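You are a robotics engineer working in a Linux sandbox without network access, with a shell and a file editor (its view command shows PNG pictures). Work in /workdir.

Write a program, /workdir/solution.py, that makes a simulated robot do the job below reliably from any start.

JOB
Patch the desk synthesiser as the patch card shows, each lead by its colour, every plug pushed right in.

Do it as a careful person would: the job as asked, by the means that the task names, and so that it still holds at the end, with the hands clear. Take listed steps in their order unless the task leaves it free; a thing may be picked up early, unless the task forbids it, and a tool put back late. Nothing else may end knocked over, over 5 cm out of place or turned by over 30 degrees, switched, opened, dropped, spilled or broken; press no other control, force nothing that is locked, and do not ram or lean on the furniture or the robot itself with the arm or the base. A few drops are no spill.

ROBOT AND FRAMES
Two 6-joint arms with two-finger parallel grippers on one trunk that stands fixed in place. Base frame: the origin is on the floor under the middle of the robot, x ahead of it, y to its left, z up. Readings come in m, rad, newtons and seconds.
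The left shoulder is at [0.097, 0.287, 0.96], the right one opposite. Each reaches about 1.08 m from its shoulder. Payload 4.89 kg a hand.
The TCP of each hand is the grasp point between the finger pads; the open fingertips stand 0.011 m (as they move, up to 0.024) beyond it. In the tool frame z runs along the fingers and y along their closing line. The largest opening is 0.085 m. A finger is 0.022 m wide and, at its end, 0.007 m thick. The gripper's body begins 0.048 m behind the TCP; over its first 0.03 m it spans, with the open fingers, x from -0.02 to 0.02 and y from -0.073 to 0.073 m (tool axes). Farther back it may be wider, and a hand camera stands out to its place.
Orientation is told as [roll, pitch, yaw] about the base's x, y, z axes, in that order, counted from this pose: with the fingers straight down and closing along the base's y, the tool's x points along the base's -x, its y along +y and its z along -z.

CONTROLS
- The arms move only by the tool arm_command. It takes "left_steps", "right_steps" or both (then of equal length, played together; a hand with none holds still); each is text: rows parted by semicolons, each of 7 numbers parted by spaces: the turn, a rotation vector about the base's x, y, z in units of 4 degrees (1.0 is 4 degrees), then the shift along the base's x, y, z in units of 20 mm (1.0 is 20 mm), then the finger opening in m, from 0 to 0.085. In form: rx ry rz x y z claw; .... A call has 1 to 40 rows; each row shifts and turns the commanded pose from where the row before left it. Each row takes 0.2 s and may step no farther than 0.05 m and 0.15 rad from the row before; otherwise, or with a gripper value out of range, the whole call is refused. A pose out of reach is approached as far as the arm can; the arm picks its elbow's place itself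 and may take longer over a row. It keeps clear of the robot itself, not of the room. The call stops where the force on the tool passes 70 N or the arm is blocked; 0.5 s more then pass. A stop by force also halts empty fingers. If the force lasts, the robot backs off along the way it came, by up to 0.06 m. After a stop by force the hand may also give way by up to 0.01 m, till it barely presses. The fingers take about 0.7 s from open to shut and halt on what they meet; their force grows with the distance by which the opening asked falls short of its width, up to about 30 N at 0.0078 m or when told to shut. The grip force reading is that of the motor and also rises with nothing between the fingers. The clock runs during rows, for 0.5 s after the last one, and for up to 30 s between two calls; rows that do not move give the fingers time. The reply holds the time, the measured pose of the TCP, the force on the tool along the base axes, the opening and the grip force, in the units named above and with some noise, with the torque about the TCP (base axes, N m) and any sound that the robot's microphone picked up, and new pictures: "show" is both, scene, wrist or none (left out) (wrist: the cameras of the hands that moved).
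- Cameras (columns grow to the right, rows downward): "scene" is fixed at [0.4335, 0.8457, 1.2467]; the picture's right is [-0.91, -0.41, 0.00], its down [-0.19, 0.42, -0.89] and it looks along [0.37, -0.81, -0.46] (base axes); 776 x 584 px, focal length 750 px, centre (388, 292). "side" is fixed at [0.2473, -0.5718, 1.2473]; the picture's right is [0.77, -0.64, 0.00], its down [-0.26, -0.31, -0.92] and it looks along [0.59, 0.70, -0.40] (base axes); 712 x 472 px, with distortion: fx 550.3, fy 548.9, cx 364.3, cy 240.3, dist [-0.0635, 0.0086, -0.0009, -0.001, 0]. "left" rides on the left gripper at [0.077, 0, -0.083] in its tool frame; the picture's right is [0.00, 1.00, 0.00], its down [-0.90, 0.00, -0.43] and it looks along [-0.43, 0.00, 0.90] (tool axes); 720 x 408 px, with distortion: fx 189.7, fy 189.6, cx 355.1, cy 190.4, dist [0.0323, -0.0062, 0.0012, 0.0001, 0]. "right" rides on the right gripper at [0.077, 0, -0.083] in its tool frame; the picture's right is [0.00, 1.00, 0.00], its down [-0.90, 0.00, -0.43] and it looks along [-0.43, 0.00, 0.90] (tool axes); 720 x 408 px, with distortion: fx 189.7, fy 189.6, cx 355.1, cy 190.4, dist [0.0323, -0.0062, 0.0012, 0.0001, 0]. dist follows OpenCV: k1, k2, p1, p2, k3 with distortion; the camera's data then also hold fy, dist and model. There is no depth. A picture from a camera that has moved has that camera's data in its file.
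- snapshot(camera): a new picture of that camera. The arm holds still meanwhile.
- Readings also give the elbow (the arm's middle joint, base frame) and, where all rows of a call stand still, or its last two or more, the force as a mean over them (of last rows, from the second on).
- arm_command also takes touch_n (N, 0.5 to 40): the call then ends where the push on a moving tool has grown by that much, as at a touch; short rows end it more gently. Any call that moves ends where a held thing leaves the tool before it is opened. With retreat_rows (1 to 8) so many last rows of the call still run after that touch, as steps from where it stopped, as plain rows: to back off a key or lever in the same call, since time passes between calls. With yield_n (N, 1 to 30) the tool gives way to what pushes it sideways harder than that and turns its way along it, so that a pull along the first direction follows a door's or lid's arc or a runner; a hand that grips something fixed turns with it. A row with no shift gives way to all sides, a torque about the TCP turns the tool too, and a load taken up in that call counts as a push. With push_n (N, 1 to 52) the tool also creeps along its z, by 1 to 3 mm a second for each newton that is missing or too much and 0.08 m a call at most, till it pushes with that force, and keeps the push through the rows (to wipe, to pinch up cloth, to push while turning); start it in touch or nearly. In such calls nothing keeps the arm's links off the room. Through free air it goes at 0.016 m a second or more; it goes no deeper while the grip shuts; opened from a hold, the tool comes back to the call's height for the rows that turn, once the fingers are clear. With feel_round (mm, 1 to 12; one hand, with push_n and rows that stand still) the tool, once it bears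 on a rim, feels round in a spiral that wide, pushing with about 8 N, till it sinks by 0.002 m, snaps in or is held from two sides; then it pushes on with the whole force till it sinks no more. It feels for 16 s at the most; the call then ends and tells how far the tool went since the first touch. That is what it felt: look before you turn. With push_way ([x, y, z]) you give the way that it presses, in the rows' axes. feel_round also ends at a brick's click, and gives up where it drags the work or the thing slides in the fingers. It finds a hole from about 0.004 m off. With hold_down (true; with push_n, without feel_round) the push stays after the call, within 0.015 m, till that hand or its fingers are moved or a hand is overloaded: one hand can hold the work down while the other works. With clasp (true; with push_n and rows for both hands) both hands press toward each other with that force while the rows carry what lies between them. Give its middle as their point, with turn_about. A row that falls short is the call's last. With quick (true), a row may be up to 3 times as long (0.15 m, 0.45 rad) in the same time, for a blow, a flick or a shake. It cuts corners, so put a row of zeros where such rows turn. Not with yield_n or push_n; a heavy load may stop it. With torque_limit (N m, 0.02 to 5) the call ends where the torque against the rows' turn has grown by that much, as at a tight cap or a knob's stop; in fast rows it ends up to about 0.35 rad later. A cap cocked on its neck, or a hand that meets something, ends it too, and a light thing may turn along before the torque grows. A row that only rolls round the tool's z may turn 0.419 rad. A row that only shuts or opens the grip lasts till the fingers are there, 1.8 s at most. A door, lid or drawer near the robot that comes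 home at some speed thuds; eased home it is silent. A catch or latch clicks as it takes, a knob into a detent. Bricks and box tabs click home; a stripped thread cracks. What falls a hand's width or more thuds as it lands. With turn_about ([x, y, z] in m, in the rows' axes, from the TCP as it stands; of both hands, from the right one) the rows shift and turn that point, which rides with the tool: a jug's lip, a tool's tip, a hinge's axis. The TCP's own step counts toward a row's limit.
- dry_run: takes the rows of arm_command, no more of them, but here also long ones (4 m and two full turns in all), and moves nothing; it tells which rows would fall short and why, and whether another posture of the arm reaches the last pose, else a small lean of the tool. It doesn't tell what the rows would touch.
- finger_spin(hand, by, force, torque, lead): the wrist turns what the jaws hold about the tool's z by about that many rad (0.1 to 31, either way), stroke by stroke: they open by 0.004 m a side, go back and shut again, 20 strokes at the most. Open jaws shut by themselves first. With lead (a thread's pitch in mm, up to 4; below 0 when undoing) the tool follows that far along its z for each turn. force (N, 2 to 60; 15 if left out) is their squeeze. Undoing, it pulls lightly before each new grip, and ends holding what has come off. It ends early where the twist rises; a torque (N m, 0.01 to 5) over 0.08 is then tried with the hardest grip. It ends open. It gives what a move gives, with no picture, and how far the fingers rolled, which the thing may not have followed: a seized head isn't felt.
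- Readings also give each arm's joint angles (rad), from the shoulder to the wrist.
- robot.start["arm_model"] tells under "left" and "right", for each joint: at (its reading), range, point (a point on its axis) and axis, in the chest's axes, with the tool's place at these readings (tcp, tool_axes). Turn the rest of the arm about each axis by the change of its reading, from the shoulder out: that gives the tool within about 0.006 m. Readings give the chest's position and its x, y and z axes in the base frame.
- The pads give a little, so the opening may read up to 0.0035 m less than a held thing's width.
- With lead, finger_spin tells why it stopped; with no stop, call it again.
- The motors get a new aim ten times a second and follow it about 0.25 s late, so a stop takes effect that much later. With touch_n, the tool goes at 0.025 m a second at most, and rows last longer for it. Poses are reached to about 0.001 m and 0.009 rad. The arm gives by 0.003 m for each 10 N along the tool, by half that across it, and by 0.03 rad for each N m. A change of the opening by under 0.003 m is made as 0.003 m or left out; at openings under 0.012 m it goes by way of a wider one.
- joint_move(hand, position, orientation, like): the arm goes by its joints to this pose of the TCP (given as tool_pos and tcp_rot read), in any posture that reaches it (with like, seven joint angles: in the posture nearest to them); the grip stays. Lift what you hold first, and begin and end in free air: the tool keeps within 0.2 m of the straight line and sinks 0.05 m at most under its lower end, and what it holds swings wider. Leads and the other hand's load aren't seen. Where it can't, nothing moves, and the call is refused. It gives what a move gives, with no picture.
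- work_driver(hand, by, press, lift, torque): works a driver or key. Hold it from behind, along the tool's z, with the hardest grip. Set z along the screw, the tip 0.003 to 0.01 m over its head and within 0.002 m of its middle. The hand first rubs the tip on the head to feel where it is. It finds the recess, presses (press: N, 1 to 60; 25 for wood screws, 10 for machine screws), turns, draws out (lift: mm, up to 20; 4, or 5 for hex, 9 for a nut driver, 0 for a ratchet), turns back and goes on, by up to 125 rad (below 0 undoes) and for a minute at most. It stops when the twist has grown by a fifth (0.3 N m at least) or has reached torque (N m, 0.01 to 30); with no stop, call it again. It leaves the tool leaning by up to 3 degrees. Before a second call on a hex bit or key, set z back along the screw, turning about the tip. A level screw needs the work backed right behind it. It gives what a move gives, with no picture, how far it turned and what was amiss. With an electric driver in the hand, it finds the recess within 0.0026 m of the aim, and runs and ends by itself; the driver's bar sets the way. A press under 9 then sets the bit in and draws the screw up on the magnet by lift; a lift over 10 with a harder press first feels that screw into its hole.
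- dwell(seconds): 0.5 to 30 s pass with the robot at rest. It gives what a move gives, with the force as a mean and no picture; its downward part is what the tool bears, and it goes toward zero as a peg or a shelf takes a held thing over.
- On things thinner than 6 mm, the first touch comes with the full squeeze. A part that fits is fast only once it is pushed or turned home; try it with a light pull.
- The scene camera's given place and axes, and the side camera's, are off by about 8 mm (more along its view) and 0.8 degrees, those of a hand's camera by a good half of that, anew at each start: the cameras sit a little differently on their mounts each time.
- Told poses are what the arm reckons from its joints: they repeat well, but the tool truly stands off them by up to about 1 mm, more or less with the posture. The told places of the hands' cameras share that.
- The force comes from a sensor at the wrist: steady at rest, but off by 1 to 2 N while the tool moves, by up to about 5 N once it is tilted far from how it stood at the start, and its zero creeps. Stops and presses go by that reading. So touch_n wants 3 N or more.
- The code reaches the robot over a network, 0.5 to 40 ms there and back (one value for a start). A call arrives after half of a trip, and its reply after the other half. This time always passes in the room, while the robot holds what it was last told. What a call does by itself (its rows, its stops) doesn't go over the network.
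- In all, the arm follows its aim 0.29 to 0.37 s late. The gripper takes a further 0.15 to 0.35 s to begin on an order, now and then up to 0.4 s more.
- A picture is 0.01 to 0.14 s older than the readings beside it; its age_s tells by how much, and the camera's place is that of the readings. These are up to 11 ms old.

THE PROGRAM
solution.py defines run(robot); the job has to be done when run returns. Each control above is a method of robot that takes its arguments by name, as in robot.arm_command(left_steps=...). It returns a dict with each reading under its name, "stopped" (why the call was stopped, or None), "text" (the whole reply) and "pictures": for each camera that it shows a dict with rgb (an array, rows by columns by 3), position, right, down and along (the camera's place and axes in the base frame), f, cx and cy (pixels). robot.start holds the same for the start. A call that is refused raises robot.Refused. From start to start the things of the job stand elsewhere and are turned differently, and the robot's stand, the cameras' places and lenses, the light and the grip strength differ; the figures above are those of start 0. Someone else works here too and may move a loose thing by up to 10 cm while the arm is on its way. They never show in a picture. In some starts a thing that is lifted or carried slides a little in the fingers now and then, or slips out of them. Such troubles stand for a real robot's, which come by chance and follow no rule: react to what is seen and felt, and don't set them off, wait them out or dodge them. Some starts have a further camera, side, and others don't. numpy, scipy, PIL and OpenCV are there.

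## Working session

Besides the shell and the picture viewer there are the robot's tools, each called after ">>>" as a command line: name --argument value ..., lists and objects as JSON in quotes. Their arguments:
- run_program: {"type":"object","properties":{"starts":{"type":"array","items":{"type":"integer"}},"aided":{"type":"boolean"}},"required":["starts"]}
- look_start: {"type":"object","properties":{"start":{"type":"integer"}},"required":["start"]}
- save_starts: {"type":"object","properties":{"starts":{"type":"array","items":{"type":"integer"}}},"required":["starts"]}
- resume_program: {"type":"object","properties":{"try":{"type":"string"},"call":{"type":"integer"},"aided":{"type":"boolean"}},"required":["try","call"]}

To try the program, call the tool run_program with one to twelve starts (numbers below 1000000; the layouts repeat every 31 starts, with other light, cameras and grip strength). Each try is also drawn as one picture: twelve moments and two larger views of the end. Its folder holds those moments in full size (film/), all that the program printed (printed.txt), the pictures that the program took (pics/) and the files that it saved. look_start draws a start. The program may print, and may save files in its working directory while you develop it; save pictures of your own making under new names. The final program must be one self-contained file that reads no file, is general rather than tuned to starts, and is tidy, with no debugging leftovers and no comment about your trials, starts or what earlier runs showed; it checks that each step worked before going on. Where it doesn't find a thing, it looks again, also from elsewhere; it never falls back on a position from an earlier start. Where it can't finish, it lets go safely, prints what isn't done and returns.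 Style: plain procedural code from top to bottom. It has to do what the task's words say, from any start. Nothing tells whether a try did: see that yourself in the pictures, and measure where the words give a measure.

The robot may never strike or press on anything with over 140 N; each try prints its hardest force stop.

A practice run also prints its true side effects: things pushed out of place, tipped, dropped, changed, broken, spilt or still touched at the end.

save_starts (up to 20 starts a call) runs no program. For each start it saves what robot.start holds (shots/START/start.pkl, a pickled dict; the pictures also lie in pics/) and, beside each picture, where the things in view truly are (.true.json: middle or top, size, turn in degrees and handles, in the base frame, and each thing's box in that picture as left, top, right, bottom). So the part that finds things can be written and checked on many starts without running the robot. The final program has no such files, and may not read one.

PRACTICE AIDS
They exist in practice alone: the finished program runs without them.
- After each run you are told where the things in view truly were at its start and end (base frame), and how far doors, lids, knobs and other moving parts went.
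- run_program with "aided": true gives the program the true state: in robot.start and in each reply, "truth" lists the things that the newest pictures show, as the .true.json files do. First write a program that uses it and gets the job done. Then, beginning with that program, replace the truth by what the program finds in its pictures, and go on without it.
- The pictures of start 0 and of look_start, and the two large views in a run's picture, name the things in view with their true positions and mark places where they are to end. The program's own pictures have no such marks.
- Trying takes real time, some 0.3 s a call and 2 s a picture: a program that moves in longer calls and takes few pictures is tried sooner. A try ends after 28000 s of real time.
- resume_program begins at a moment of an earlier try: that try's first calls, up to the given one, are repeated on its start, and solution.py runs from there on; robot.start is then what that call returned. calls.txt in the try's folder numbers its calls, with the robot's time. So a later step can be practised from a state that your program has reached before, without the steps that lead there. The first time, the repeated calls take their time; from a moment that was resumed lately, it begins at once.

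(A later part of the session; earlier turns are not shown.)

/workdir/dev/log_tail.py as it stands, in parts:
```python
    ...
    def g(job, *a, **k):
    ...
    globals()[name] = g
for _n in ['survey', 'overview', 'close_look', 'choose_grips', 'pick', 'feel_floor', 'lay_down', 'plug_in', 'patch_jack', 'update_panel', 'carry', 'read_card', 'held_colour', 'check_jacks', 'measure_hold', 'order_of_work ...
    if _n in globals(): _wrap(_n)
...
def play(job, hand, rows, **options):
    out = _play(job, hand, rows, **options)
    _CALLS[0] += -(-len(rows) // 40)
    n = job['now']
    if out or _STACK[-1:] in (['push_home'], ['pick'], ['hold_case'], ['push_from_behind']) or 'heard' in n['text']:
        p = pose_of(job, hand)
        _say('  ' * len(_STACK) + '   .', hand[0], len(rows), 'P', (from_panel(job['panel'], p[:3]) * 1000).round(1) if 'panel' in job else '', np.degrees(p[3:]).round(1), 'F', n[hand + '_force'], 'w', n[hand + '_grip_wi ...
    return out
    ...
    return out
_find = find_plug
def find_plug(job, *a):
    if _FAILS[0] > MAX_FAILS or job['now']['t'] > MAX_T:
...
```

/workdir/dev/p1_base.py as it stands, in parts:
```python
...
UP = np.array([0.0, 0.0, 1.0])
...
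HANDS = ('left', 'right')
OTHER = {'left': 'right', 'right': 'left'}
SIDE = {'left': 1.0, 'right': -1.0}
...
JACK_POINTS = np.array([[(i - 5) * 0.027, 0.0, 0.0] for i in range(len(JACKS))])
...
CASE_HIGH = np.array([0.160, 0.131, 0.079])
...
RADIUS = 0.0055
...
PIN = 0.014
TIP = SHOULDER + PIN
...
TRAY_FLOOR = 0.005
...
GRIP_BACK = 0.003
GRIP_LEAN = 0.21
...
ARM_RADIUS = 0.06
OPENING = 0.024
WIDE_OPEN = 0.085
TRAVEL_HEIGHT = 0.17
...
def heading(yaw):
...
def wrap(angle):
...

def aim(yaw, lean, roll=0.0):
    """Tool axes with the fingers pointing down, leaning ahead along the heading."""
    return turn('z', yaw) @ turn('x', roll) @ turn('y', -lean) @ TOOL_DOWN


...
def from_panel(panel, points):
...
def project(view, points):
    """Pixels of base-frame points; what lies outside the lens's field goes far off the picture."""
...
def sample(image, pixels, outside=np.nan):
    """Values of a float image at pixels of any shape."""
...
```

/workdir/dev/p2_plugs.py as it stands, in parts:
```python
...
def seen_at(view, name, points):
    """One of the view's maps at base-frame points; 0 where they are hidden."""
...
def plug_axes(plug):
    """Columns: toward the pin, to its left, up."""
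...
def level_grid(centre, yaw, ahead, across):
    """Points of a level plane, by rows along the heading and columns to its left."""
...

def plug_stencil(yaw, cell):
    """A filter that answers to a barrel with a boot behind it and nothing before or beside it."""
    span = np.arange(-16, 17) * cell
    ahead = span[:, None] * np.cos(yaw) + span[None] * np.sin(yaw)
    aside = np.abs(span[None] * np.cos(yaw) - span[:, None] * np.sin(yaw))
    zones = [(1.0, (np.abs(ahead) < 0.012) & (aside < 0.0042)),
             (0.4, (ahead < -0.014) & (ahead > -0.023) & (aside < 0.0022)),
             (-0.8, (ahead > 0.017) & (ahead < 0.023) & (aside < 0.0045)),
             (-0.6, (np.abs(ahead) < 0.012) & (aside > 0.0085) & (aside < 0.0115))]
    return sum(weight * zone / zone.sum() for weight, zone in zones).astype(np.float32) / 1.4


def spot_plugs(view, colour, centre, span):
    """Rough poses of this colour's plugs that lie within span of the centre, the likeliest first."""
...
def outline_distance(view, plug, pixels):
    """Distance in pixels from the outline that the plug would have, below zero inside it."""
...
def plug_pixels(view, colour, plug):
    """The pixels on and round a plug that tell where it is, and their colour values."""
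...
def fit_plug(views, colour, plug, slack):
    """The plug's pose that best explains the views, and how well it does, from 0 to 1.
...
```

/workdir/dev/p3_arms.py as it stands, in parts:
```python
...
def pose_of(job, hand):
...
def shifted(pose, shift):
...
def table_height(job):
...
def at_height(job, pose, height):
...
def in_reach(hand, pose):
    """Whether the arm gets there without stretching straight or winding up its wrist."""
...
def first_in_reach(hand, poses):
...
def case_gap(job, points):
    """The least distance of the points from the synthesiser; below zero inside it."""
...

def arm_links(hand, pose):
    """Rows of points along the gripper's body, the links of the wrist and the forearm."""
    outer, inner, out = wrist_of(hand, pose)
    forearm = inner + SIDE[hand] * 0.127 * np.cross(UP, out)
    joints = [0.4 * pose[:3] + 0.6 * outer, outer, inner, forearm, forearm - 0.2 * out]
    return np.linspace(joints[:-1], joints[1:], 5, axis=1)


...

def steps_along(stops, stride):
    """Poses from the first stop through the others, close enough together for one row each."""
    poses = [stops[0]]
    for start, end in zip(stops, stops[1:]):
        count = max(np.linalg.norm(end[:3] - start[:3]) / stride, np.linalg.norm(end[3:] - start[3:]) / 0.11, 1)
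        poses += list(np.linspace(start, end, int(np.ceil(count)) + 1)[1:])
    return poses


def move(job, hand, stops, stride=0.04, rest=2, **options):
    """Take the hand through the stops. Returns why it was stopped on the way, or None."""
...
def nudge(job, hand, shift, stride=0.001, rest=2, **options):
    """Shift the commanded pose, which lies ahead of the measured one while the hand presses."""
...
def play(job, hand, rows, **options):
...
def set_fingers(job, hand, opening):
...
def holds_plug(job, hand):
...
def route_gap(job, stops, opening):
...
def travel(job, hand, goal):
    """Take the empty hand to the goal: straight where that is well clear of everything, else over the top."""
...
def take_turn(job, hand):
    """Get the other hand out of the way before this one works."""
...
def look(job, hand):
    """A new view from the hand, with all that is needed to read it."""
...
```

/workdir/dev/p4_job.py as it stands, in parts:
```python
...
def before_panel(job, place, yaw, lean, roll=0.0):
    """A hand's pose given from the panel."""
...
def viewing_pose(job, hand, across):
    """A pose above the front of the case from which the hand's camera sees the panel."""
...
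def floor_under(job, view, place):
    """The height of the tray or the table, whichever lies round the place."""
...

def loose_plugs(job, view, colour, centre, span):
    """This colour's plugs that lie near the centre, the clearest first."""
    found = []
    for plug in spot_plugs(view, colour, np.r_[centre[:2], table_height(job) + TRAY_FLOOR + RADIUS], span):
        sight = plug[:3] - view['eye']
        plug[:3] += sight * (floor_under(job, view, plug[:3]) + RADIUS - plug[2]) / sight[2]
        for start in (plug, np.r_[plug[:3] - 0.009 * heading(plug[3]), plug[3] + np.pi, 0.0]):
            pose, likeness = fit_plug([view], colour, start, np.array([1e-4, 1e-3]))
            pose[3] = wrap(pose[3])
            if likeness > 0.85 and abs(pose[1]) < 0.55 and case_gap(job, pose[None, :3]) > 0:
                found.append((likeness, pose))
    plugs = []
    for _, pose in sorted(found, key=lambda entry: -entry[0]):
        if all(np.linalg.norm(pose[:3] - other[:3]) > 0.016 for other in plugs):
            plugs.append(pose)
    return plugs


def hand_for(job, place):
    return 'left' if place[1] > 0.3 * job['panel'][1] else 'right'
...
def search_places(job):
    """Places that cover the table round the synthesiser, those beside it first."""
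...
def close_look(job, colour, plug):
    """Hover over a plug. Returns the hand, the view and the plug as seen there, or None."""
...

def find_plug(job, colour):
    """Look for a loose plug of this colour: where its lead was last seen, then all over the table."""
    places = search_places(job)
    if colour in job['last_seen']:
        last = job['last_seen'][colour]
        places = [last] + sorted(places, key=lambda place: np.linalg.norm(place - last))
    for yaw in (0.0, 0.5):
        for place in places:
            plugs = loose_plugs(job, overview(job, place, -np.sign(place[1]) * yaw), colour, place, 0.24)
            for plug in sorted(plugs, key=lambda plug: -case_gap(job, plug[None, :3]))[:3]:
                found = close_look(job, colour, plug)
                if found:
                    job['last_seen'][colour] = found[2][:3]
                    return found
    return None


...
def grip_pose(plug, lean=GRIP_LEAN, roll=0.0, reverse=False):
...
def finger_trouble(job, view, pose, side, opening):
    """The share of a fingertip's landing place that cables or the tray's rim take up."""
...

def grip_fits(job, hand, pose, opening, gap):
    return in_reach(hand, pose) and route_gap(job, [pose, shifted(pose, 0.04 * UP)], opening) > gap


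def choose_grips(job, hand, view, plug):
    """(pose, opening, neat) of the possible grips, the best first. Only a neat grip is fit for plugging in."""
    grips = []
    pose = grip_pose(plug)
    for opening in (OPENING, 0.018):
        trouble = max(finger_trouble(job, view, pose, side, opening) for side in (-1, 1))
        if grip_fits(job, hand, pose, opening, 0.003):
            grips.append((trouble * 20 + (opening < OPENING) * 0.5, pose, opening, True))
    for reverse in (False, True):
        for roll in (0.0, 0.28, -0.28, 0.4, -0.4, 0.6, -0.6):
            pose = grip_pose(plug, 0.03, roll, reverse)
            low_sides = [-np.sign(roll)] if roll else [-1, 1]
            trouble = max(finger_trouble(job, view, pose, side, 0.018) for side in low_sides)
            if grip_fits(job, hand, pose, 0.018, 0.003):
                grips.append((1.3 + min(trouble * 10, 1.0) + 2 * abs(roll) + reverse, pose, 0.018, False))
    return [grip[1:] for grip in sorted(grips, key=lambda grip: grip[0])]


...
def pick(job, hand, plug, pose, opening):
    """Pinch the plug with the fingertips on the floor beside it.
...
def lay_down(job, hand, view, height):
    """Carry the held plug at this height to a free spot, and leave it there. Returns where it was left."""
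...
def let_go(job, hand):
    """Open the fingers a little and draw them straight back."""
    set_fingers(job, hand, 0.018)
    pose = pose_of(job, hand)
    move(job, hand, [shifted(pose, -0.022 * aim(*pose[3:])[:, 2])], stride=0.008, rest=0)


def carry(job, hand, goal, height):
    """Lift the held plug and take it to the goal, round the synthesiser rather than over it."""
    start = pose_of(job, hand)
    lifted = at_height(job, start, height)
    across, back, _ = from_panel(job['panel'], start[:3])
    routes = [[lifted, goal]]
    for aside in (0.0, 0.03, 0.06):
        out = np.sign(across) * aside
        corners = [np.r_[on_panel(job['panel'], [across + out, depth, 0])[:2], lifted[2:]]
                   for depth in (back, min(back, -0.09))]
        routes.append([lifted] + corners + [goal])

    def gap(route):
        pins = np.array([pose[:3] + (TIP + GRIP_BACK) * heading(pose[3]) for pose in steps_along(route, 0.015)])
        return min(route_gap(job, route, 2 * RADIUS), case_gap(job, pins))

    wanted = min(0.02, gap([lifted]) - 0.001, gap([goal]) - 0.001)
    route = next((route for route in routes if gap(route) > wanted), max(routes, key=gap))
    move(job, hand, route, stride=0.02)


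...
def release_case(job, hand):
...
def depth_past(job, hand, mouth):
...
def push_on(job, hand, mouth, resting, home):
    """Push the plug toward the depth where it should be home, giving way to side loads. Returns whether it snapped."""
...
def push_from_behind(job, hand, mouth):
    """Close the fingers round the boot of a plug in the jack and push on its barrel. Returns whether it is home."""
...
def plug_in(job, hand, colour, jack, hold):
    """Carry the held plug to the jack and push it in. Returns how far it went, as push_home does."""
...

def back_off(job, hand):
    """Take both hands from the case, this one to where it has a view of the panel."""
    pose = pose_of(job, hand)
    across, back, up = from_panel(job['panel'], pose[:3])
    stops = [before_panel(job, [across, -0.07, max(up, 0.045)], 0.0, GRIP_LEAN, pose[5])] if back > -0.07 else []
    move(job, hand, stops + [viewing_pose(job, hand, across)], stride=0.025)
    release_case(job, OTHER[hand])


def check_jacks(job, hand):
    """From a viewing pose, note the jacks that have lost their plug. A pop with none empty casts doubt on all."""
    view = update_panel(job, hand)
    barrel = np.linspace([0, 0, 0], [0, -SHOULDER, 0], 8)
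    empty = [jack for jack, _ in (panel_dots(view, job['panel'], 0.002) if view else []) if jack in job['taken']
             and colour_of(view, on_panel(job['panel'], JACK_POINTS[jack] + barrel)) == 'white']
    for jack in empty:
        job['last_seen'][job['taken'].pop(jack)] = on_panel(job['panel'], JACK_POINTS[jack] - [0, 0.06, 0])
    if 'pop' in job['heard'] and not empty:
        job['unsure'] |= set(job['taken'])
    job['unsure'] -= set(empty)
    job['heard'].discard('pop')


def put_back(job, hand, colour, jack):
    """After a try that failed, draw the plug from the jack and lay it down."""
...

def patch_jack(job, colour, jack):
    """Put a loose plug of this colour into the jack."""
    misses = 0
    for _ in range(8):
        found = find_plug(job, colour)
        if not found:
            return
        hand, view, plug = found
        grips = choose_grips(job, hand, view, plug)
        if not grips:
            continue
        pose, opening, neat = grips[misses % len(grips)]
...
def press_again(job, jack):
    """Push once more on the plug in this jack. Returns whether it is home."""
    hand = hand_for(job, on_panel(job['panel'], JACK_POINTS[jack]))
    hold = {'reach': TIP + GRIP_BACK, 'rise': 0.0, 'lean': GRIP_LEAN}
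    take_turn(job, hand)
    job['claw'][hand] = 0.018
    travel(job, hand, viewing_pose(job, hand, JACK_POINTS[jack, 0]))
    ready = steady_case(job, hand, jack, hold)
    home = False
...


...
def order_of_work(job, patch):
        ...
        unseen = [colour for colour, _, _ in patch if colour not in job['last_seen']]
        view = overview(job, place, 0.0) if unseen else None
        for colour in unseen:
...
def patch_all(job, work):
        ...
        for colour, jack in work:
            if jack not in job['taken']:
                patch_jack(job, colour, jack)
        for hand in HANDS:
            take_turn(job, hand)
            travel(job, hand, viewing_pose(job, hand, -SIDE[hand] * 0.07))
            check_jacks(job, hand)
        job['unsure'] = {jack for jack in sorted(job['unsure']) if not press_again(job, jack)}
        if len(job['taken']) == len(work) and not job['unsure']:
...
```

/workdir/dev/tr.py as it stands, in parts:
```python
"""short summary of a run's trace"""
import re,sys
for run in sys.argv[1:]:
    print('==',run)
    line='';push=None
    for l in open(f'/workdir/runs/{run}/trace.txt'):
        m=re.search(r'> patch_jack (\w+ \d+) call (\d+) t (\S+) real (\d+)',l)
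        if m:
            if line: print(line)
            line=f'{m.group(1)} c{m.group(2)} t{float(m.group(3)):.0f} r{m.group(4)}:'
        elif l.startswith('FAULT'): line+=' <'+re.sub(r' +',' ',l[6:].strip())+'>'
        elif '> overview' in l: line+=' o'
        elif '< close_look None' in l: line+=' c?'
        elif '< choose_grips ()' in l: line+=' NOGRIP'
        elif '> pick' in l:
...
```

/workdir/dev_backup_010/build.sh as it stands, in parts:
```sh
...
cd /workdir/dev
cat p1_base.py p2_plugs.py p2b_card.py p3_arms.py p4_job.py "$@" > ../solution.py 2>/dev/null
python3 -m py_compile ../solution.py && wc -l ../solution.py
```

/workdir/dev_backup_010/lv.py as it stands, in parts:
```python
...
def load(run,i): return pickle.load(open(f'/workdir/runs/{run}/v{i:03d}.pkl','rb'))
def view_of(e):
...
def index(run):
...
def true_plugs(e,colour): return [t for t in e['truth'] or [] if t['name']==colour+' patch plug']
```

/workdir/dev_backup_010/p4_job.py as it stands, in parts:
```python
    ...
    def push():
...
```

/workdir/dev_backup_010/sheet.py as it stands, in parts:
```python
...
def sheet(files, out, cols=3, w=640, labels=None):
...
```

```bash
cd /workdir/dev && cat > k8.py <<'E'
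exec(open("lv.py").read())
# all candidates in overviews / close looks, against truth
rows=[]
for run in sys.argv[2:]:
    idx=index(run); prev=None
    for i,nm,n in idx:
        if not nm: continue
        e=load(run,i); kind=e['tag'].split('/')[-1]
        if kind not in('overview','close_look'): continue
        job,v=view_of(e); c=nm[0]; P=pose_of(job,e['hand'])
        tp=true_plugs(e,c)
        key=(kind,c,tuple(np.round(P[:3]/0.02)),tuple(np.round(np.ravel([t['centre'] for t in tp])/0.01)))
        if key in [r[0] for r in rows]: continue
        cands=[]
        for plug in spot_plugs(v,c,np.r_[P[:2],table_height(job)+TRAY_FLOOR+RADIUS],0.24 if kind=='overview' else 0.08):
            sight = plug[:3] - v['eye']
            plug[:3] += sight * (floor_under(job, v, plug[:3]) + RADIUS - plug[2]) / sight[2]
            for start in (plug, np.r_[plug[:3] - 0.009 * heading(plug[3]), plug[3] + np.pi, 0.0]):
                pose,lk=fit_plug([v],c,start,np.array([1e-4,1e-3]))
                cands.append((lk,pose,case_gap(job,pose[None,:3])))
        rows.append((key,run,i,kind,c,cands,tp,job['panel'],dict(job['taken']),P))
pickle.dump(rows,open(sys.argv[1],'wb'))
E
(python3 k8.py /tmp/ca.pkl 014_start63 014_start70 013_start85 013_start75 & python3 k8.py /tmp/cb.pkl 014_start77 014_start83 013_start90 013_start79; wait); cat > k9.py <<'E'
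exec(open("lv.py").read())
rows=pickle.load(open('/tmp/ca.pkl','rb'))+pickle.load(open('/tmp/cb.pkl','rb'))
for kind in('overview','close_look'):
    T=[];F=[];miss=[]
    for key,run,i,k,c,cands,tp,panel,taken,P in rows:
        if k!=kind: continue
        cs=[]
        for lk,pose,gap in sorted(cands,key=lambda x:-x[0]):
            if gap>0 and all(np.linalg.norm(pose[:3]-o[1][:3])>0.016 for o in cs): cs.append((lk,pose))
        loose=[t for t in tp if t['centre'][2]<0.77]
        for lk,pose in cs:
            d=min([np.linalg.norm((t['centre']-pose[:3])[:2]) for t in loose]+[1])
            (T if d<0.013 else F).append(lk)
        for t in loose:
            if np.linalg.norm((t['centre']-P[:3])[:2])<(0.15 if kind=='overview' else 0.045):
                b=max([lk for lk,pose in cs if np.linalg.norm((t['centre']-pose[:3])[:2])<0.013]+[0])
                if b<0.85: miss.append((run[-2:],i,c,(from_panel(panel,t['centre'])*1000).round(0).tolist(),round(b,2)))
    B=[0,.5,.6,.7,.75,.8,.85,.9,.93,.96,1]
    print(kind,B);print(' true ',np.histogram(T,B)[0]);print(' false',np.histogram(F,B)[0])
    seen=set()
    for m in miss:
        k=(m[0],m[2],tuple(np.round(np.array(m[3])/10)),m[4]>0)
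        if k not in seen: print('  ',m)
        seen.add(k)
E
python3 k9.py
```

```text
overview [0, 0.5, 0.6, 0.7, 0.75, 0.8, 0.85, 0.9, 0.93, 0.96, 1]
 true  [  0   0   5   6   9   4   2   4  18 232]
 false [ 64 299 316 103  52  34  29   8   3   4]
   ('63', 82, 'yellow', [-75.0, -24.0, -35.0], 0.75)
   ('63', 110, 'yellow', [-72.0, -23.0, -35.0], 0)
   ('63', 189, 'blue', [-169.0, -145.0, -28.0], 0)
   ('70', 97, 'green', [16.0, -24.0, -35.0], 0)
   ('77', 57, 'yellow', [-98.0, -67.0, -34.0], 0.82)
   ('77', 122, 'red', [-158.0, -124.0, -30.0], 0)
   ('77', 122, 'red', [-173.0, -118.0, -27.0], 0.72)
   ('77', 124, 'red', [-173.0, -118.0, -27.0], 0)
   ('77', 132, 'red', [-158.0, -124.0, -30.0], 0.77)
   ('77', 158, 'blue', [-66.0, 28.0, -35.0], 0)
   ('83', 102, 'red', [-264.0, 39.0, -29.0], 0)
   ('83', 104, 'red', [-262.0, 39.0, -29.0], 0.66)
   ('83', 104, 'red', [-251.0, 31.0, -29.0], 0.66)
   ('83', 157, 'blue', [-137.0, -22.0, -34.0], 0)
   ('83', 270, 'red', [-249.0, 26.0, -29.0], 0)
close_look [0, 0.5, 0.6, 0.7, 0.75, 0.8, 0.85, 0.9, 0.93, 0.96, 1]
 true  [  0   0   1   1   1   2   2   7  11 195]
 false [ 97 315 119  22  24  10   7   6   2   1]
   ('63', 77, 'yellow', [-75.0, -24.0, -35.0], 0)
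   ('63', 111, 'yellow', [-72.0, -23.0, -35.0], 0)
   ('77', 125, 'red', [-158.0, -124.0, -30.0], 0.82)
   ('77', 125, 'red', [-173.0, -118.0, -27.0], 0.85)
   ('77', 133, 'red', [-173.0, -118.0, -27.0], 0)
   ('77', 160, 'blue', [-66.0, 28.0, -35.0], 0)
   ('83', 103, 'red', [-250.0, 30.0, -29.0], 0)
   ('83', 105, 'red', [-262.0, 39.0, -29.0], 0)
   ('83', 105, 'red', [-251.0, 31.0, -29.0], 0.66)
   ('83', 123, 'red', [-262.0, 39.0, -29.0], 0.72)
```

```bash
cd /workdir/dev && head -c 600 ../runs/014_start77/calls.txt; echo; grep -c . ../runs/014_start77/calls.txt; grep -i "feel" ../runs/014_start77/calls.txt ../runs/014_start63/calls.txt | cut -c1-420 | head -12; grep -rh "feel_round\|first touch" ../runs/00*/printed.txt | cut -c1-330 | sed -E 's/^.*stopped/stopped/' | sort | uniq -c | sort -rn | head -8
```

```text
1 2.1 s arm_command
2 2.1 s snapshot
3 4.3 s arm_command
4 4.3 s snapshot
5 7.9 s arm_command
6 7.9 s snapshot
7 10.5 s arm_command
8 10.5 s snapshot
9 12.6 s arm_command
10 12.6 s snapshot
11 15.0 s arm_command
12 15.0 s snapshot
13 17.7 s arm_command
14 20.1 s arm_command
15 20.1 s snapshot
16 22.8 s arm_command
17 22.8 s snapshot
18 24.8 s arm_command
19 24.8 s snapshot
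20 27.3 s arm_command
21 27.3 s snapshot
22 30.5 s arm_command
23 30.5 s snapshot
24 34.0 s arm_command
25 34.0 s snapshot
26 39.0 s arm_command
27 42.1 s arm_command
28 42.1 s snapshot
29 45.8 s arm_command
30 45.8 s snapsh
940
```

```bash
cd /workdir && grep -rhoE "(it sank|felt round|it felt|no hole|did not sink|gave up|dragg|feel)[^\"]{0,260}" runs/00*/printed.txt runs/00*/trace.txt 2>/dev/null | cut -c1-300 | sed -E 's/[0-9.]+/N/g' | sort | uniq -c | sort -rn | grep -v feel_floor | head -8; python3 - <<'E'
import pickle,glob
seen=set()
for f in sorted(glob.glob('/workdir/runs/014_start77/v1*.pkl'))[:0]:
    pass
E
awk '/> push_home/{g=1;s=""} g{s=s"\n"$0} /< push_home/{if($0~/None/)print s; g=0}' runs/014_start77/trace.txt | cut -c1-200 | sed -n 1,32p
```

```text
      1 it sank and bears again, or is held from two sides; the commanded pose is now the measured one'] stopped in row N (left hand): it sank and bears again, or is held from two sides; the commanded pose is now the measured one
      1 it sank and bears again, or is held fro 
      1 feel N pos [-N   N   N] F [-N -N -N] T [N N N  ] rot [ N -N  N ] stopped in row N (left hand):  []

      > push_home left [0.8006 0.2021 0.7804 -0.3217 0.2070 -0.0000] call 400 t 728.5 real 1353
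         . l 8 P [-136.1  -33.8    7.8] [-18.3  12.4   0.3] F [-12.7, 8.7, 32.9] w 0.0108  
      < push_home None

      > push_home left [0.8350 0.2430 0.7810 -0.3710 0.2130 -0.0000] call 431 t 787.1 real 1504
         . l 4 P [-135.9  -35.4    1.2] [-21.1  12.    0. ] F [-10.0, 5.6, 3.4] w 0.0108  
         . l 12 P [-135.3  -34.4    0.4] [-21.   11.8   0. ] F [-2.1, 1.0, 0.9] w 0.0108 stopped in row 4 (left hand): the force on the tool changed by as much 
         . l 5 P [-137.3  -26.8   -5. ] [-21.3  12.2   2.5] F [-6.3, 0.0, 3.7] w 0.0108  
      < push_home None

      > push_home left [0.8259 0.2321 0.7803 -0.3944 0.2110 -0.0000] call 578 t 1058.1 real 2191
         . l 4 P [-108.2  -32.7    1.5] [-22.6  12.5   0.1] F [-7.8, 7.0, 10.6] w 0.0108  
         . l 10 P [-108.5  -31.9    1.2] [-22.6  12.2   0.1] F [-2.6, 2.0, 2.5] w 0.0108 stopped in row 4 (left hand): the force on the tool changed by as much 
         . l 5 P [-113.5  -27.     6.7] [-22.7  11.    0.1] F [-2.0, 0.3, 1.7] w 0.0108 stopped in row 5 (left hand): it sank and bears again, or is held from 
      < push_home None

      > push_home left [0.8382 0.2280 0.7845 -0.4481 0.2120 -0.0000] call 611 t 1126.0 real 2416
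         . l 5 P [-109.5  -35.3    2.7] [-25.5  11.7   0. ] F [-10.1, 10.5, -1.0] w 0.0108  
         . l 13 P [-109.9  -34.     2.7] [-25.5  11.6   0. ] F [0.9, 4.8, -0.1] w 0.0108 stopped in row 6 (left hand): the force on the tool changed by as much 
         . l 5 P [-112.9  -31.8    5.9] [-26.2  12.4  -4.2] F [-7.7, 0.2, 1.0] w 0.0108  
      < push_home None

      > push_home left [0.8643 0.2511 0.7806 -0.4476 0.2180 -0.0000] call 893 t 1633.8 real 3506
         . l 5 P [-135.7  -35.3   -0.6] [-25.5  11.8   0.1] F [-13.3, 11.2, 2.9] w 0.0108  
         . l 12 P [-136.3  -28.8   -1.8] [-25.5  11.7   0.2] F [-0.2, -0.2, -0.2] w 0.0108 stopped in row 9 (left hand): the force on the tool changed by as much 
         . l 5 P [-136.4  -28.6    5.2] [-25.1  11.2   0.4] F [-6.6, 6.5, -0.6] w 0.0108  
      < push_home None

      > push_home left [0.8853 0.2404 0.7808 -0.5230 0.2130 -0.0000] call 926 t 1711.4 real 3807
         . l 4 P [-135.1  -35.    -0.2] [-30.2  11.9  -0.2] F [-5.6, 3.5, -1.7] w 0.0108  
         . l 12 P [-134.8  -31.9   -0.5] [-30.1  12.    0. ] F [-1.4, -0.3, -0.2] w 0.0108 stopped in row 7 (left hand): the force on the tool changed by as much 
```

```bash
cd /workdir/dev && cp -r /workdir/dev /workdir/dev_backup_014 && python3 - <<'E'
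import re
def sub(f,a,b):
    s=open(f).read(); assert s.count(a)==1,(f,a,s.count(a)); open(f,'w').write(s.replace(a,b))
def func(f,name,new):
    s=open(f).read()
    m=re.search(r'^def %s\(.*?(?=^\n\n(def |# ---)|\Z)'%name,s,re.S|re.M); assert m,name
    open(f,'w').write(s[:m.start()]+new.lstrip('\n')+s[m.end():])
open('ed.py','w').write('''import re
def sub(f,a,b):
    s=open(f).read(); assert s.count(a)==1,(f,a,s.count(a)); open(f,'w').write(s.replace(a,b))
def func(f,name,new):
    s=open(f).read()
    m=re.search(r'^def %s\\(.*?(?=^\\n\\n(def |# ---)|\\Z)'%name,s,re.S|re.M); assert m,name
    open(f,'w').write(s[:m.start()]+new.lstrip('\\n')+s[m.end():])
''')

func('p2_plugs.py','plug_stencil','''
def plug_zones(ahead, aside):
    """A barrel with a boot behind it and nothing before or beside it."""
    return [(0.71, (np.abs(ahead) < 0.012) & (aside < 0.0042)),
            (0.29, (ahead < -0.014) & (ahead > -0.023) & (aside < 0.0022)),
            (-0.57, (ahead > 0.017) & (ahead < 0.023) & (aside < 0.0045)),
            (-0.43, (np.abs(ahead) < 0.012) & (aside > 0.0085) & (aside < 0.0115))]


def cable_zones(ahead, aside):
    """A straight piece of cable with nothing beside it."""
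    return [(1.0, (np.abs(ahead) < 0.013) & (aside < 0.0013)),
            (-3.0, (np.abs(ahead) < 0.013) & (aside > 0.0045) & (aside < 0.015))]
''')
func('p2_plugs.py','spot_plugs','''
def spot_shapes(views, colour, zones, centre, span):
    """Rough poses of a shape that all the views show at the centre's height and within span, the likeliest first."""
    cell = 0.0015
    steps = np.arange(-span, span, cell)
    grid = level_grid(centre, 0.0, steps, steps)
    plan = np.min([seen_at(view, colour, grid)
                   * (view['eye'][2] - centre[2] > 0.45 * np.linalg.norm(grid - view['eye'], axis=-1))
                   for view in views], axis=0).astype(np.float32)
    yaws = np.arange(-np.pi, np.pi, np.pi / 18)
    x, y = np.mgrid[-16:17, -16:17] * cell
    stencils = [sum(weight * zone / zone.sum() for weight, zone in
                    zones(x * np.cos(yaw) + y * np.sin(yaw), np.abs(y * np.cos(yaw) - x * np.sin(yaw)))) for yaw in yaws]
    answers = np.array([cv2.filter2D(plan, -1, stencil) for stencil in stencils])
    best = answers.max(axis=0)
    peaks = np.argwhere((best == ndimage.maximum_filter(best, 7)) & (best > 0.35))
    poses = []
    for row, column in sorted(peaks, key=lambda peak: -best[tuple(peak)]):
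        if not near_any(grid[row, column], poses, 0.010):
            poses.append(np.r_[grid[row, column], yaws[answers[:, row, column].argmax()], 0.0])
    return poses
''')
sub('p1_base.py','''def aim(yaw, lean, roll=0.0):''','''def near_any(place, others, reach):
    return any(np.linalg.norm(place[:2] - other[:2]) < reach for other in others)


def aim(yaw, lean, roll=0.0):''')
func('p3_arms.py','steps_along','''
def steps_along(stops, stride):
    """Poses from the first stop through the others, one for each row. They sink slowly, so that a touch is soft."""
    poses = [stops[0]]
    for start, end in zip(stops, stops[1:]):
        step = end - start
        count = max(np.linalg.norm(step[:3]) / stride, np.linalg.norm(step[3:]) / 0.11, -step[2] / 0.008, 1)
        poses += list(np.linspace(start, end, int(np.ceil(count)) + 1)[1:])
    return poses
''')
sub('p3_arms.py','''def arm_links(hand, pose):''','''def plugs_gap(job, place):
    """How far the place is, seen from above, from the nearest plug in its jack."""
    plugs = JACK_POINTS[list(job['taken'])] - [0, 0.02, 0]
    return np.linalg.norm((plugs - from_panel(job['panel'], place))[:, :2], axis=1).min(initial=np.inf)


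def arm_links(hand, pose):''')

f='p4_job.py'
func(f,'loose_plugs','''
def loose_plugs(job, view, colour, centre, span):
    """This colour's plugs that lie near the centre: the clear ones first, and of those the farthest from the case."""
    found = []
    level = np.r_[centre[:2], table_height(job) + TRAY_FLOOR + RADIUS]
    for plug in spot_shapes([view], colour, plug_zones, level, span)[:6]:
        sight = plug[:3] - view['eye']
        plug[:3] += sight * (floor_under(job, view, plug[:3]) + RADIUS - plug[2]) / sight[2]
        for start in (plug, np.r_[plug[:3] - 0.009 * heading(plug[3]), plug[3] + np.pi, 0.0]):
            pose, likeness = fit_plug(view, colour, start)
            if likeness > 0.85 and abs(pose[1]) < 0.55 and case_gap(job, pose[:3]) > 0:
                found.append((likeness, pose))
    plugs, ranks = [], []
    for likeness, pose in sorted(found, key=lambda entry: -entry[0]):
        if not near_any(pose, plugs, 0.016):
            plugs.append(pose)
            ranks.append((likeness < 0.94) - case_gap(job, pose[:3]))
    return [plugs[index] for index in np.argsort(ranks)]
''')
func('p2_plugs.py','fit_plug','''
def fit_plug(view, colour, plug):
    """The plug, shifted and turned on its floor to where it best explains the view, and how well, from 0 to 1."""
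    def moved(change):
        return plug + np.r_[0.001 * (change[:2] - 1), 0.0, 0.05 * (change[2] - 1), 0.0]

    def covers(pose):
        return 1 / (1 + np.exp(np.clip(outline_distance(view, pose, pixels) / 0.55, -30, 30)))

    def misfit(change):
        cover = covers(moved(change))
        return values - cover * np.clip(values @ cover / (cover @ cover + 1e-9), 0.6, 1.1)

    for _ in range(2):
        pixels, values = plug_pixels(view, colour, plug)
        if len(pixels) <= 60:
            return plug, 0.0
        plug = moved(least_squares(misfit, np.ones(3), diff_step=0.02, loss='soft_l1', f_scale=0.3, max_nfev=15).x)
    plug[3] = wrap(plug[3])
    return plug, float(np.nan_to_num(np.corrcoef(covers(plug), values + 1e-6 * pixels[:, 0])[0, 1]))
''')
func(f,'find_plug','''
def find_grip(job, colour, failed):
    """Look for a loose plug of this colour that can be gripped: where its lead was last seen, then all over the table.

    Returns the hand, the view, the plug and the grip, or None. Places where it was no use are kept in failed.
    """
    last = job['last_seen'].setdefault(colour, job['panel'][:3])
    for place in [last] + sorted(search_places(job), key=lambda place: np.linalg.norm(place - last)):
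        for plug in loose_plugs(job, overview(job, place), colour, place, 0.24):
            found = None if near_any(plug, failed, 0.008) else close_look(job, colour, plug)
            grip = found and choose_grip(job, *found)
            if grip:
                job['last_seen'][colour] = found[2][:3]
                return *found, grip
            failed.append(plug)
    return None
''')
func(f,'overview','''
def overview(job, place):
    """A view down on the place from above everything."""
    hand = hand_for(job, place)
    poses = [at_height(job, np.array([place[0] - back, place[1], 0.0, 0.0, lean, 0.0]), TRAVEL_HEIGHT)
             for back, lean in [(0.0, 0.15), (0.03, 0.3), (0.07, 0.4), (0.12, 0.5), (0.2, 0.6)]]
    take_turn(job, hand)
    travel(job, hand, first_in_reach(hand, poses))
    return look(job, hand)
''')
sub(f,"overview(job, place, 0.0) if unseen","overview(job, place) if unseen")
func(f,'grip_fits','''
def grip_fits(job, hand, pose, opening, gap):
    return (in_reach(hand, pose) and plugs_gap(job, pose[:3]) > 0.05 + gap
            and route_gap(job, [pose, shifted(pose, 0.04 * UP)], opening) > gap)
''')
func(f,'choose_grips','''
def choose_grip(job, hand, view, plug):
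    """The best (pose, opening, neat) for taking the plug, or None. Only a neat grip is fit for plugging in."""
    grips = []
    pose = grip_pose(plug)
    for opening in (OPENING, NARROW):
        trouble = max(finger_trouble(job, view, pose, side, opening) for side in (-1, 1))
        if grip_fits(job, hand, pose, opening, 0.003):
            grips.append((trouble * 20 + (opening < OPENING) * 0.5, pose, opening, True))
    for reverse, roll in product((False, True), (0.0, 0.28, -0.28, 0.4, -0.4)):
        pose = grip_pose(plug, 0.03, roll, reverse)
        low_sides = [-np.sign(roll)] if roll else [-1, 1]
        trouble = max(finger_trouble(job, view, pose, side, NARROW) for side in low_sides)
        if grip_fits(job, hand, pose, NARROW, 0.003):
            grips.append((1.3 + min(trouble * 10, 1.0) + 2 * abs(roll) + reverse, pose, NARROW, False))
    return min(grips, key=lambda grip: grip[0])[1:] if grips else None
''')
sub('p1_base.py','OPENING = 0.024\n','NARROW = 0.018\nOPENING = 0.024\n')
sub(f,'    set_fingers(job, hand, 0.018)\n','    set_fingers(job, hand, NARROW)\n')
sub(f,"job['claw'][hand] = 0.018","job['claw'][hand] = NARROW")
sub(f,'''    """Lift the held plug and take it to the goal, round the synthesiser rather than over it."""
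''','''    """Lift the held plug and take it to the goal, round the synthesiser rather than over it.

    From among the cables before the panel it goes slowly, and lets go if something catches.
    """
''')
sub(f,'''    move(job, hand, route, stride=0.02)
''','''    guard = {'touch_n': 10} if abs(across) < CASE_HIGH[0] + 0.02 else {}
    if move(job, hand, route, stride=0.02, **guard):
        let_go(job, hand)


def tug_lead(job, colour, failed):
    """Take a lead whose plug cannot be got at by its cable, and draw it away from the case. Returns the hand."""
    last = job['last_seen'][colour]
    views = [overview(job, last + [-0.03, aside, 0.0]) for aside in (-0.04, 0.04)]
    hand = hand_for(job, last)
    grips = []
    for piece in spot_shapes(views, colour, cable_zones, np.r_[last[:2], table_height(job) + 0.0045], 0.2):
        pose = np.r_[piece[:2], floor_under(job, views[0], piece[:3]) + RADIUS, wrap(2 * piece[3]) / 2, 0.05, 0.0]
        if pose[0] > 0.66 and not near_any(pose, failed, 0.012) and grip_fits(job, hand, pose, NARROW, 0.008):
            trouble = np.mean([finger_trouble(job, view, pose, side, NARROW) for view in views for side in (-1, 1)])
            grips.append((case_gap(job, pose[:3]) + 0.5 * np.linalg.norm(pose[:2] - last[:2]) + 0.3 * trouble, pose))
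    take_turn(job, hand)
    if grips:
        pose = min(grips, key=lambda grip: grip[0])[1]
        failed.append(pose)
        pick(job, hand, pose, pose, NARROW)
        if 0.0015 < job['now'][hand + '_grip_width'] < 0.0135:
            lifted = shifted(pose_of(job, hand), 0.014 * UP)
            move(job, hand, [lifted, shifted(lifted, -0.075 * heading(job['panel'][3]))], stride=0.004, touch_n=5)
            job['last_seen'][colour] = pose[:3]
            failed.clear()
        let_go(job, hand)
    return hand
''')
func(f,'push_home','''
def pin_is_in(job, hand, mouth):
    """Whether a jack holds the pin against a small shift to either side."""
    left = heading(mouth[3] + np.pi / 2)
    loads = []
    for shift in (0.002, -0.004, 0.002):
        nudge(job, hand, shift * left)
        loads.append(job['now'][hand + '_force'] @ left)
    return loads[1] - loads[0] > 4


def push_home(job, hand, mouth):
    """Feel the pin into the jack before it and push. Returns 'home', 'part way', or None where it did not enter."""
    inward = heading(mouth[3])
    move(job, hand, [shifted(mouth, -0.004 * inward)], stride=0.002)
    if np.linalg.norm(pose_of(job, hand)[:3] - mouth[:3]) > 0.008:
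        return None
    resting = np.array(job['now'][hand + '_force'])
    job['heard'].discard('snap')
    move(job, hand, [shifted(mouth, 0.009 * inward)], stride=0.0012, rest=0, touch_n=8)
    if depth_past(job, hand, mouth) < 0.0035:
        outcome = play(job, hand, [np.zeros(6)] * 5, feel_round=6, push_n=15, push_way=list(inward))
        if 'sank' not in str(outcome):
            return None
        mouth = np.r_[pose_of(job, hand)[:3] - depth_past(job, hand, mouth) * inward, mouth[3:]]
        move(job, hand, [shifted(mouth, depth_past(job, hand, mouth) * inward)], stride=0.001)
    if push_on(job, hand, mouth, resting, PIN):
        return 'home'
    if not pin_is_in(job, hand, mouth):
        return None
    return 'home' if push_from_behind(job, hand, mouth) else 'part way'
''')
func(f,'back_off','''
def back_off(job, hand):
    """Take both hands from the case."""
    pose = pose_of(job, hand)
    across, back, up = from_panel(job['panel'], pose[:3])
    stops = [before_panel(job, [across, -0.07, max(up, 0.045)], 0.0, GRIP_LEAN, pose[5])] if back > -0.07 else []
    move(job, hand, stops + [viewing_pose(job, hand, across)], stride=0.025)
    release_case(job, OTHER[hand])
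''')
sub(f,'''    """From a viewing pose, note the jacks that have lost their plug. A pop with none empty casts doubt on all."""
''','''    """Look at the panel and note the jacks that have lost their plug. A pop with none empty casts doubt on all."""
    take_turn(job, hand)
    travel(job, hand, viewing_pose(job, hand, from_panel(job['panel'], pose_of(job, hand)[:3])[0]))
''')
func(f,'patch_jack','''
def try_plug(job, colour, jack, failed):
    """One try at getting a plug of this colour into the jack, or at least to a better place. Returns the hand used."""
    found = find_grip(job, colour, failed)
    if not found:
        return tug_lead(job, colour, failed)
    hand, view, plug, (pose, opening, neat) = found
    rise = pick(job, hand, plug, pose, opening)
    if not holds_plug(job, hand):
        failed.append(plug)
        let_go(job, hand)
    elif not neat or rise is None:
        job['last_seen'][colour] = lay_down(job, hand, view, 0.035)
    else:
        hold = {'reach': TIP + GRIP_BACK, 'rise': rise, 'lean': pose_of(job, hand)[4]}
        reached = plug_in(job, hand, colour, jack, hold)
        if reached:
            job['taken'][jack] = colour
            job['unsure'] |= {jack} if reached != 'home' else set()
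            let_go(job, hand)
            back_off(job, hand)
        else:
            put_back(job, hand, colour, jack)
    return hand


def patch_jack(job, colour, jack):
    failed = []
    for _ in range(10):
        if jack not in job['taken']:
            check_jacks(job, try_plug(job, colour, jack, failed))
''')
sub(f,'''            if jack not in job['taken']:
                patch_jack(job, colour, jack)
        for hand in HANDS:
            take_turn(job, hand)
            travel(job, hand, viewing_pose(job, hand, -SIDE[hand] * 0.07))
            check_jacks(job, hand)
''','''            patch_jack(job, colour, jack)
        for hand in HANDS:
            check_jacks(job, hand)
''')
s=open('log_tail.py').read()
s=s.replace("'choose_grips'","'choose_grip', 'tug_lead', 'pin_is_in', 'free_spot'").replace("_find = find_plug\ndef find_plug(","_find = find_grip\ndef find_grip(").replace("(['push_home'], ","(['push_home'], ['pin_is_in'], ['tug_lead'], ")
open('log_tail.py','w').write(s)
s=open('tr.py').read()
s=s.replace("elif '< choose_grips ()' in l: line+=' NOGRIP'","elif '< choose_grip None' in l: line+=' NOGRIP'\n        elif '> tug_lead' in l: line+=' TUG'\n        elif '< pin_is_in' in l: line+=' IN:'+l.split()[2]")
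open('tr.py','w').write(s)
E
./build.sh log_tail.py; python3 -m pyflakes ../solution.py 2>&1 | head
```

```text
1396 ../solution.py
python3.13: No module named pyflakes
```

```bash
cd /workdir/dev && python3 - <<'E'
exec(open('ed.py').read())
sub('p4_job.py','''        failed.append(pose)
        pick(job, hand, pose, pose, NARROW)
        if 0.0015 < job['now'][hand + '_grip_width'] < 0.0135:
            lifted = shifted(pose_of(job, hand), 0.014 * UP)
            move(job, hand, [lifted, shifted(lifted, -0.075 * heading(job['panel'][3]))], stride=0.004, touch_n=5)
            job['last_seen'][colour] = pose[:3]
            failed.clear()
        let_go(job, hand)
''','''        pick(job, hand, pose, pose, NARROW)
        lifted = shifted(pose_of(job, hand), 0.014 * UP)
        stops = [lifted, shifted(lifted, -0.075 * heading(job['panel'][3]))]
        if job['now'][hand + '_grip_width'] < 0.0015 or move(job, hand, stops, stride=0.004, touch_n=5):
            failed.append(pose)
        let_go(job, hand)
''')
E
cat > k10.py <<'E'
exec(open("lv.py").read())
# accuracy of close looks with the present code
E=[]
for run in sys.argv[1:]:
    for i,nm,n in index(run):
        if not nm: continue
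        e=load(run,i)
        if not e['tag'].endswith('close_look'): continue
        job,v=view_of(e); P=pose_of(job,e['hand'])
        ps=loose_plugs(job,v,nm[0],P,0.06); tp=[t for t in true_plugs(e,nm[0]) if t['centre'][2]<0.77]
        if not ps: print(run,i,'none'); continue
        p=min(ps,key=lambda p:np.linalg.norm(p[:2]-P[:2])); t=min(tp,key=lambda t:np.linalg.norm(t['centre']-p[:3]))
        d=(t['centre']-p[:3])@plug_axes(p)*1000; dy=(t['yaw']+90-np.degrees(p[3])+90)%180-90
        E.append(np.r_[d,dy])
E=np.array(E); print(len(E),E.mean(0),E.std(0),np.abs(E-E.mean(0)).max(0))
E
python3 k10.py 013_start85 013_start90 013_start75 &
cat > k11.py <<'E'
exec(open("lv.py").read())
ims=[];lab=[]
for run,lo,hi,col in [('014_start63',74,122,'yellow'),('014_start70',21,36,'blue'),('014_start70',95,112,'green'),('014_start77',120,134,'red'),('014_start83',102,123,'red'),('014_start83',155,170,'blue')]:
    es=[(i,load(run,i)) for i in range(lo,hi+1)]
    tp=[t['centre'] for i,e in es for t in true_plugs(e,col) if t['centre'][2]<0.77][-1]
    es=[(i,e) for i,e in es if e['tag'].split('/')[-1] in('overview','close_look')]
    es=[(i,e,np.array(e['pic']['position'])) for i,e in es]
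    es=[x for x in es if np.linalg.norm(x[2][:2]-tp[:2]+[0.12,0])<0.17 and x[2][2]>0.9]
    a,b=min([(a,b) for a in es for b in es],key=lambda ab:abs(abs(ab[0][2][1]-ab[1][2][1])-0.09))
    (job,v1),(_,v2)=view_of(a[1]),view_of(b[1]); views=[v1,v2]; last=tp+[-0.03,0.02,0]; hand=hand_for(job,last); grips=[]
    for piece in spot_shapes(views, col, cable_zones, np.r_[last[:2], table_height(job) + 0.0045], 0.2):
        pose = np.r_[piece[:2], floor_under(job, views[0], piece[:3]) + RADIUS, wrap(2 * piece[3]) / 2, 0.05, 0.0]
        ok=pose[0] > 0.66 and grip_fits(job, hand, pose, NARROW, 0.008)
        trouble = np.mean([finger_trouble(job, view, pose, side, NARROW) for view in views for side in (-1, 1)])
        grips.append(((not ok)+case_gap(job, pose[:3]) + 0.5 * np.linalg.norm(pose[:2] - last[:2]) + 0.3 * trouble, pose))
    grips.sort(key=lambda g:g[0])
    print(run,a[0],b[0],(a[2]-b[2]).round(2),[round(g[0],2) for g in grips])
    for v in views:
        st=np.arange(-0.13,0.13,0.0006); grid=level_grid(np.r_[last[:2]-[0.03,0],table_height(job)+0.0045],0,-st,-st)
        im=sample(v['rgb'].astype(np.float32),project(v,grid),0.0)[...,::-1].astype(np.uint8).copy()
        for k,(c,p) in enumerate(grips):
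            q=lambda x:tuple(int((grid[0,0][j]-x[j])/0.0006) for j in (1,0))
            for s in(-1,1):
                o=s*0.011*heading(p[3]+np.pi/2); cv2.line(im,q(p[:3]+o+0.011*heading(p[3])),q(p[:3]+o-0.011*heading(p[3])),(255,0,255) if k==0 else (0,0,0) if c>1 else (255,255,0),2 if k==0 else 1)
        ims.append(im); lab.append(run[-2:]+' '+col)
sheet(ims,'/workdir/view/k11.png',cols=4,w=434,labels=lab)
E
python3 k11.py; wait
```

```text
014_start63 97 112 [ 0.07 -0.08  0.  ] [np.float64(0.22), np.float64(0.23), np.float64(0.27), np.float64(0.28), np.float64(0.39), np.float64(1.07)]
40 [ 1.9558  0.1044 -0.0141  1.9208] [ 0.5991  0.5263  0.5413 10.5277] [ 1.4281  1.0633  0.8778 62.8863]Traceback (most recent call last):
  File "/workdir/dev/k11.py", line 19, in <module>
    st=np.arange(-0.13,0.13,0.0006); grid=level_grid(np.r_[last[:2]-[0.03,0],table_height(job)+0.0045],0,-st,-st)
                                                           ~~~~~~~~^~~~~~~~~
TypeError: unsupported operand type(s) for -: 'list' and 'list'
```

View /workdir/view/k11.png

```text
The path /workdir/view/k11.png does not exist. Please provide a valid path.
```

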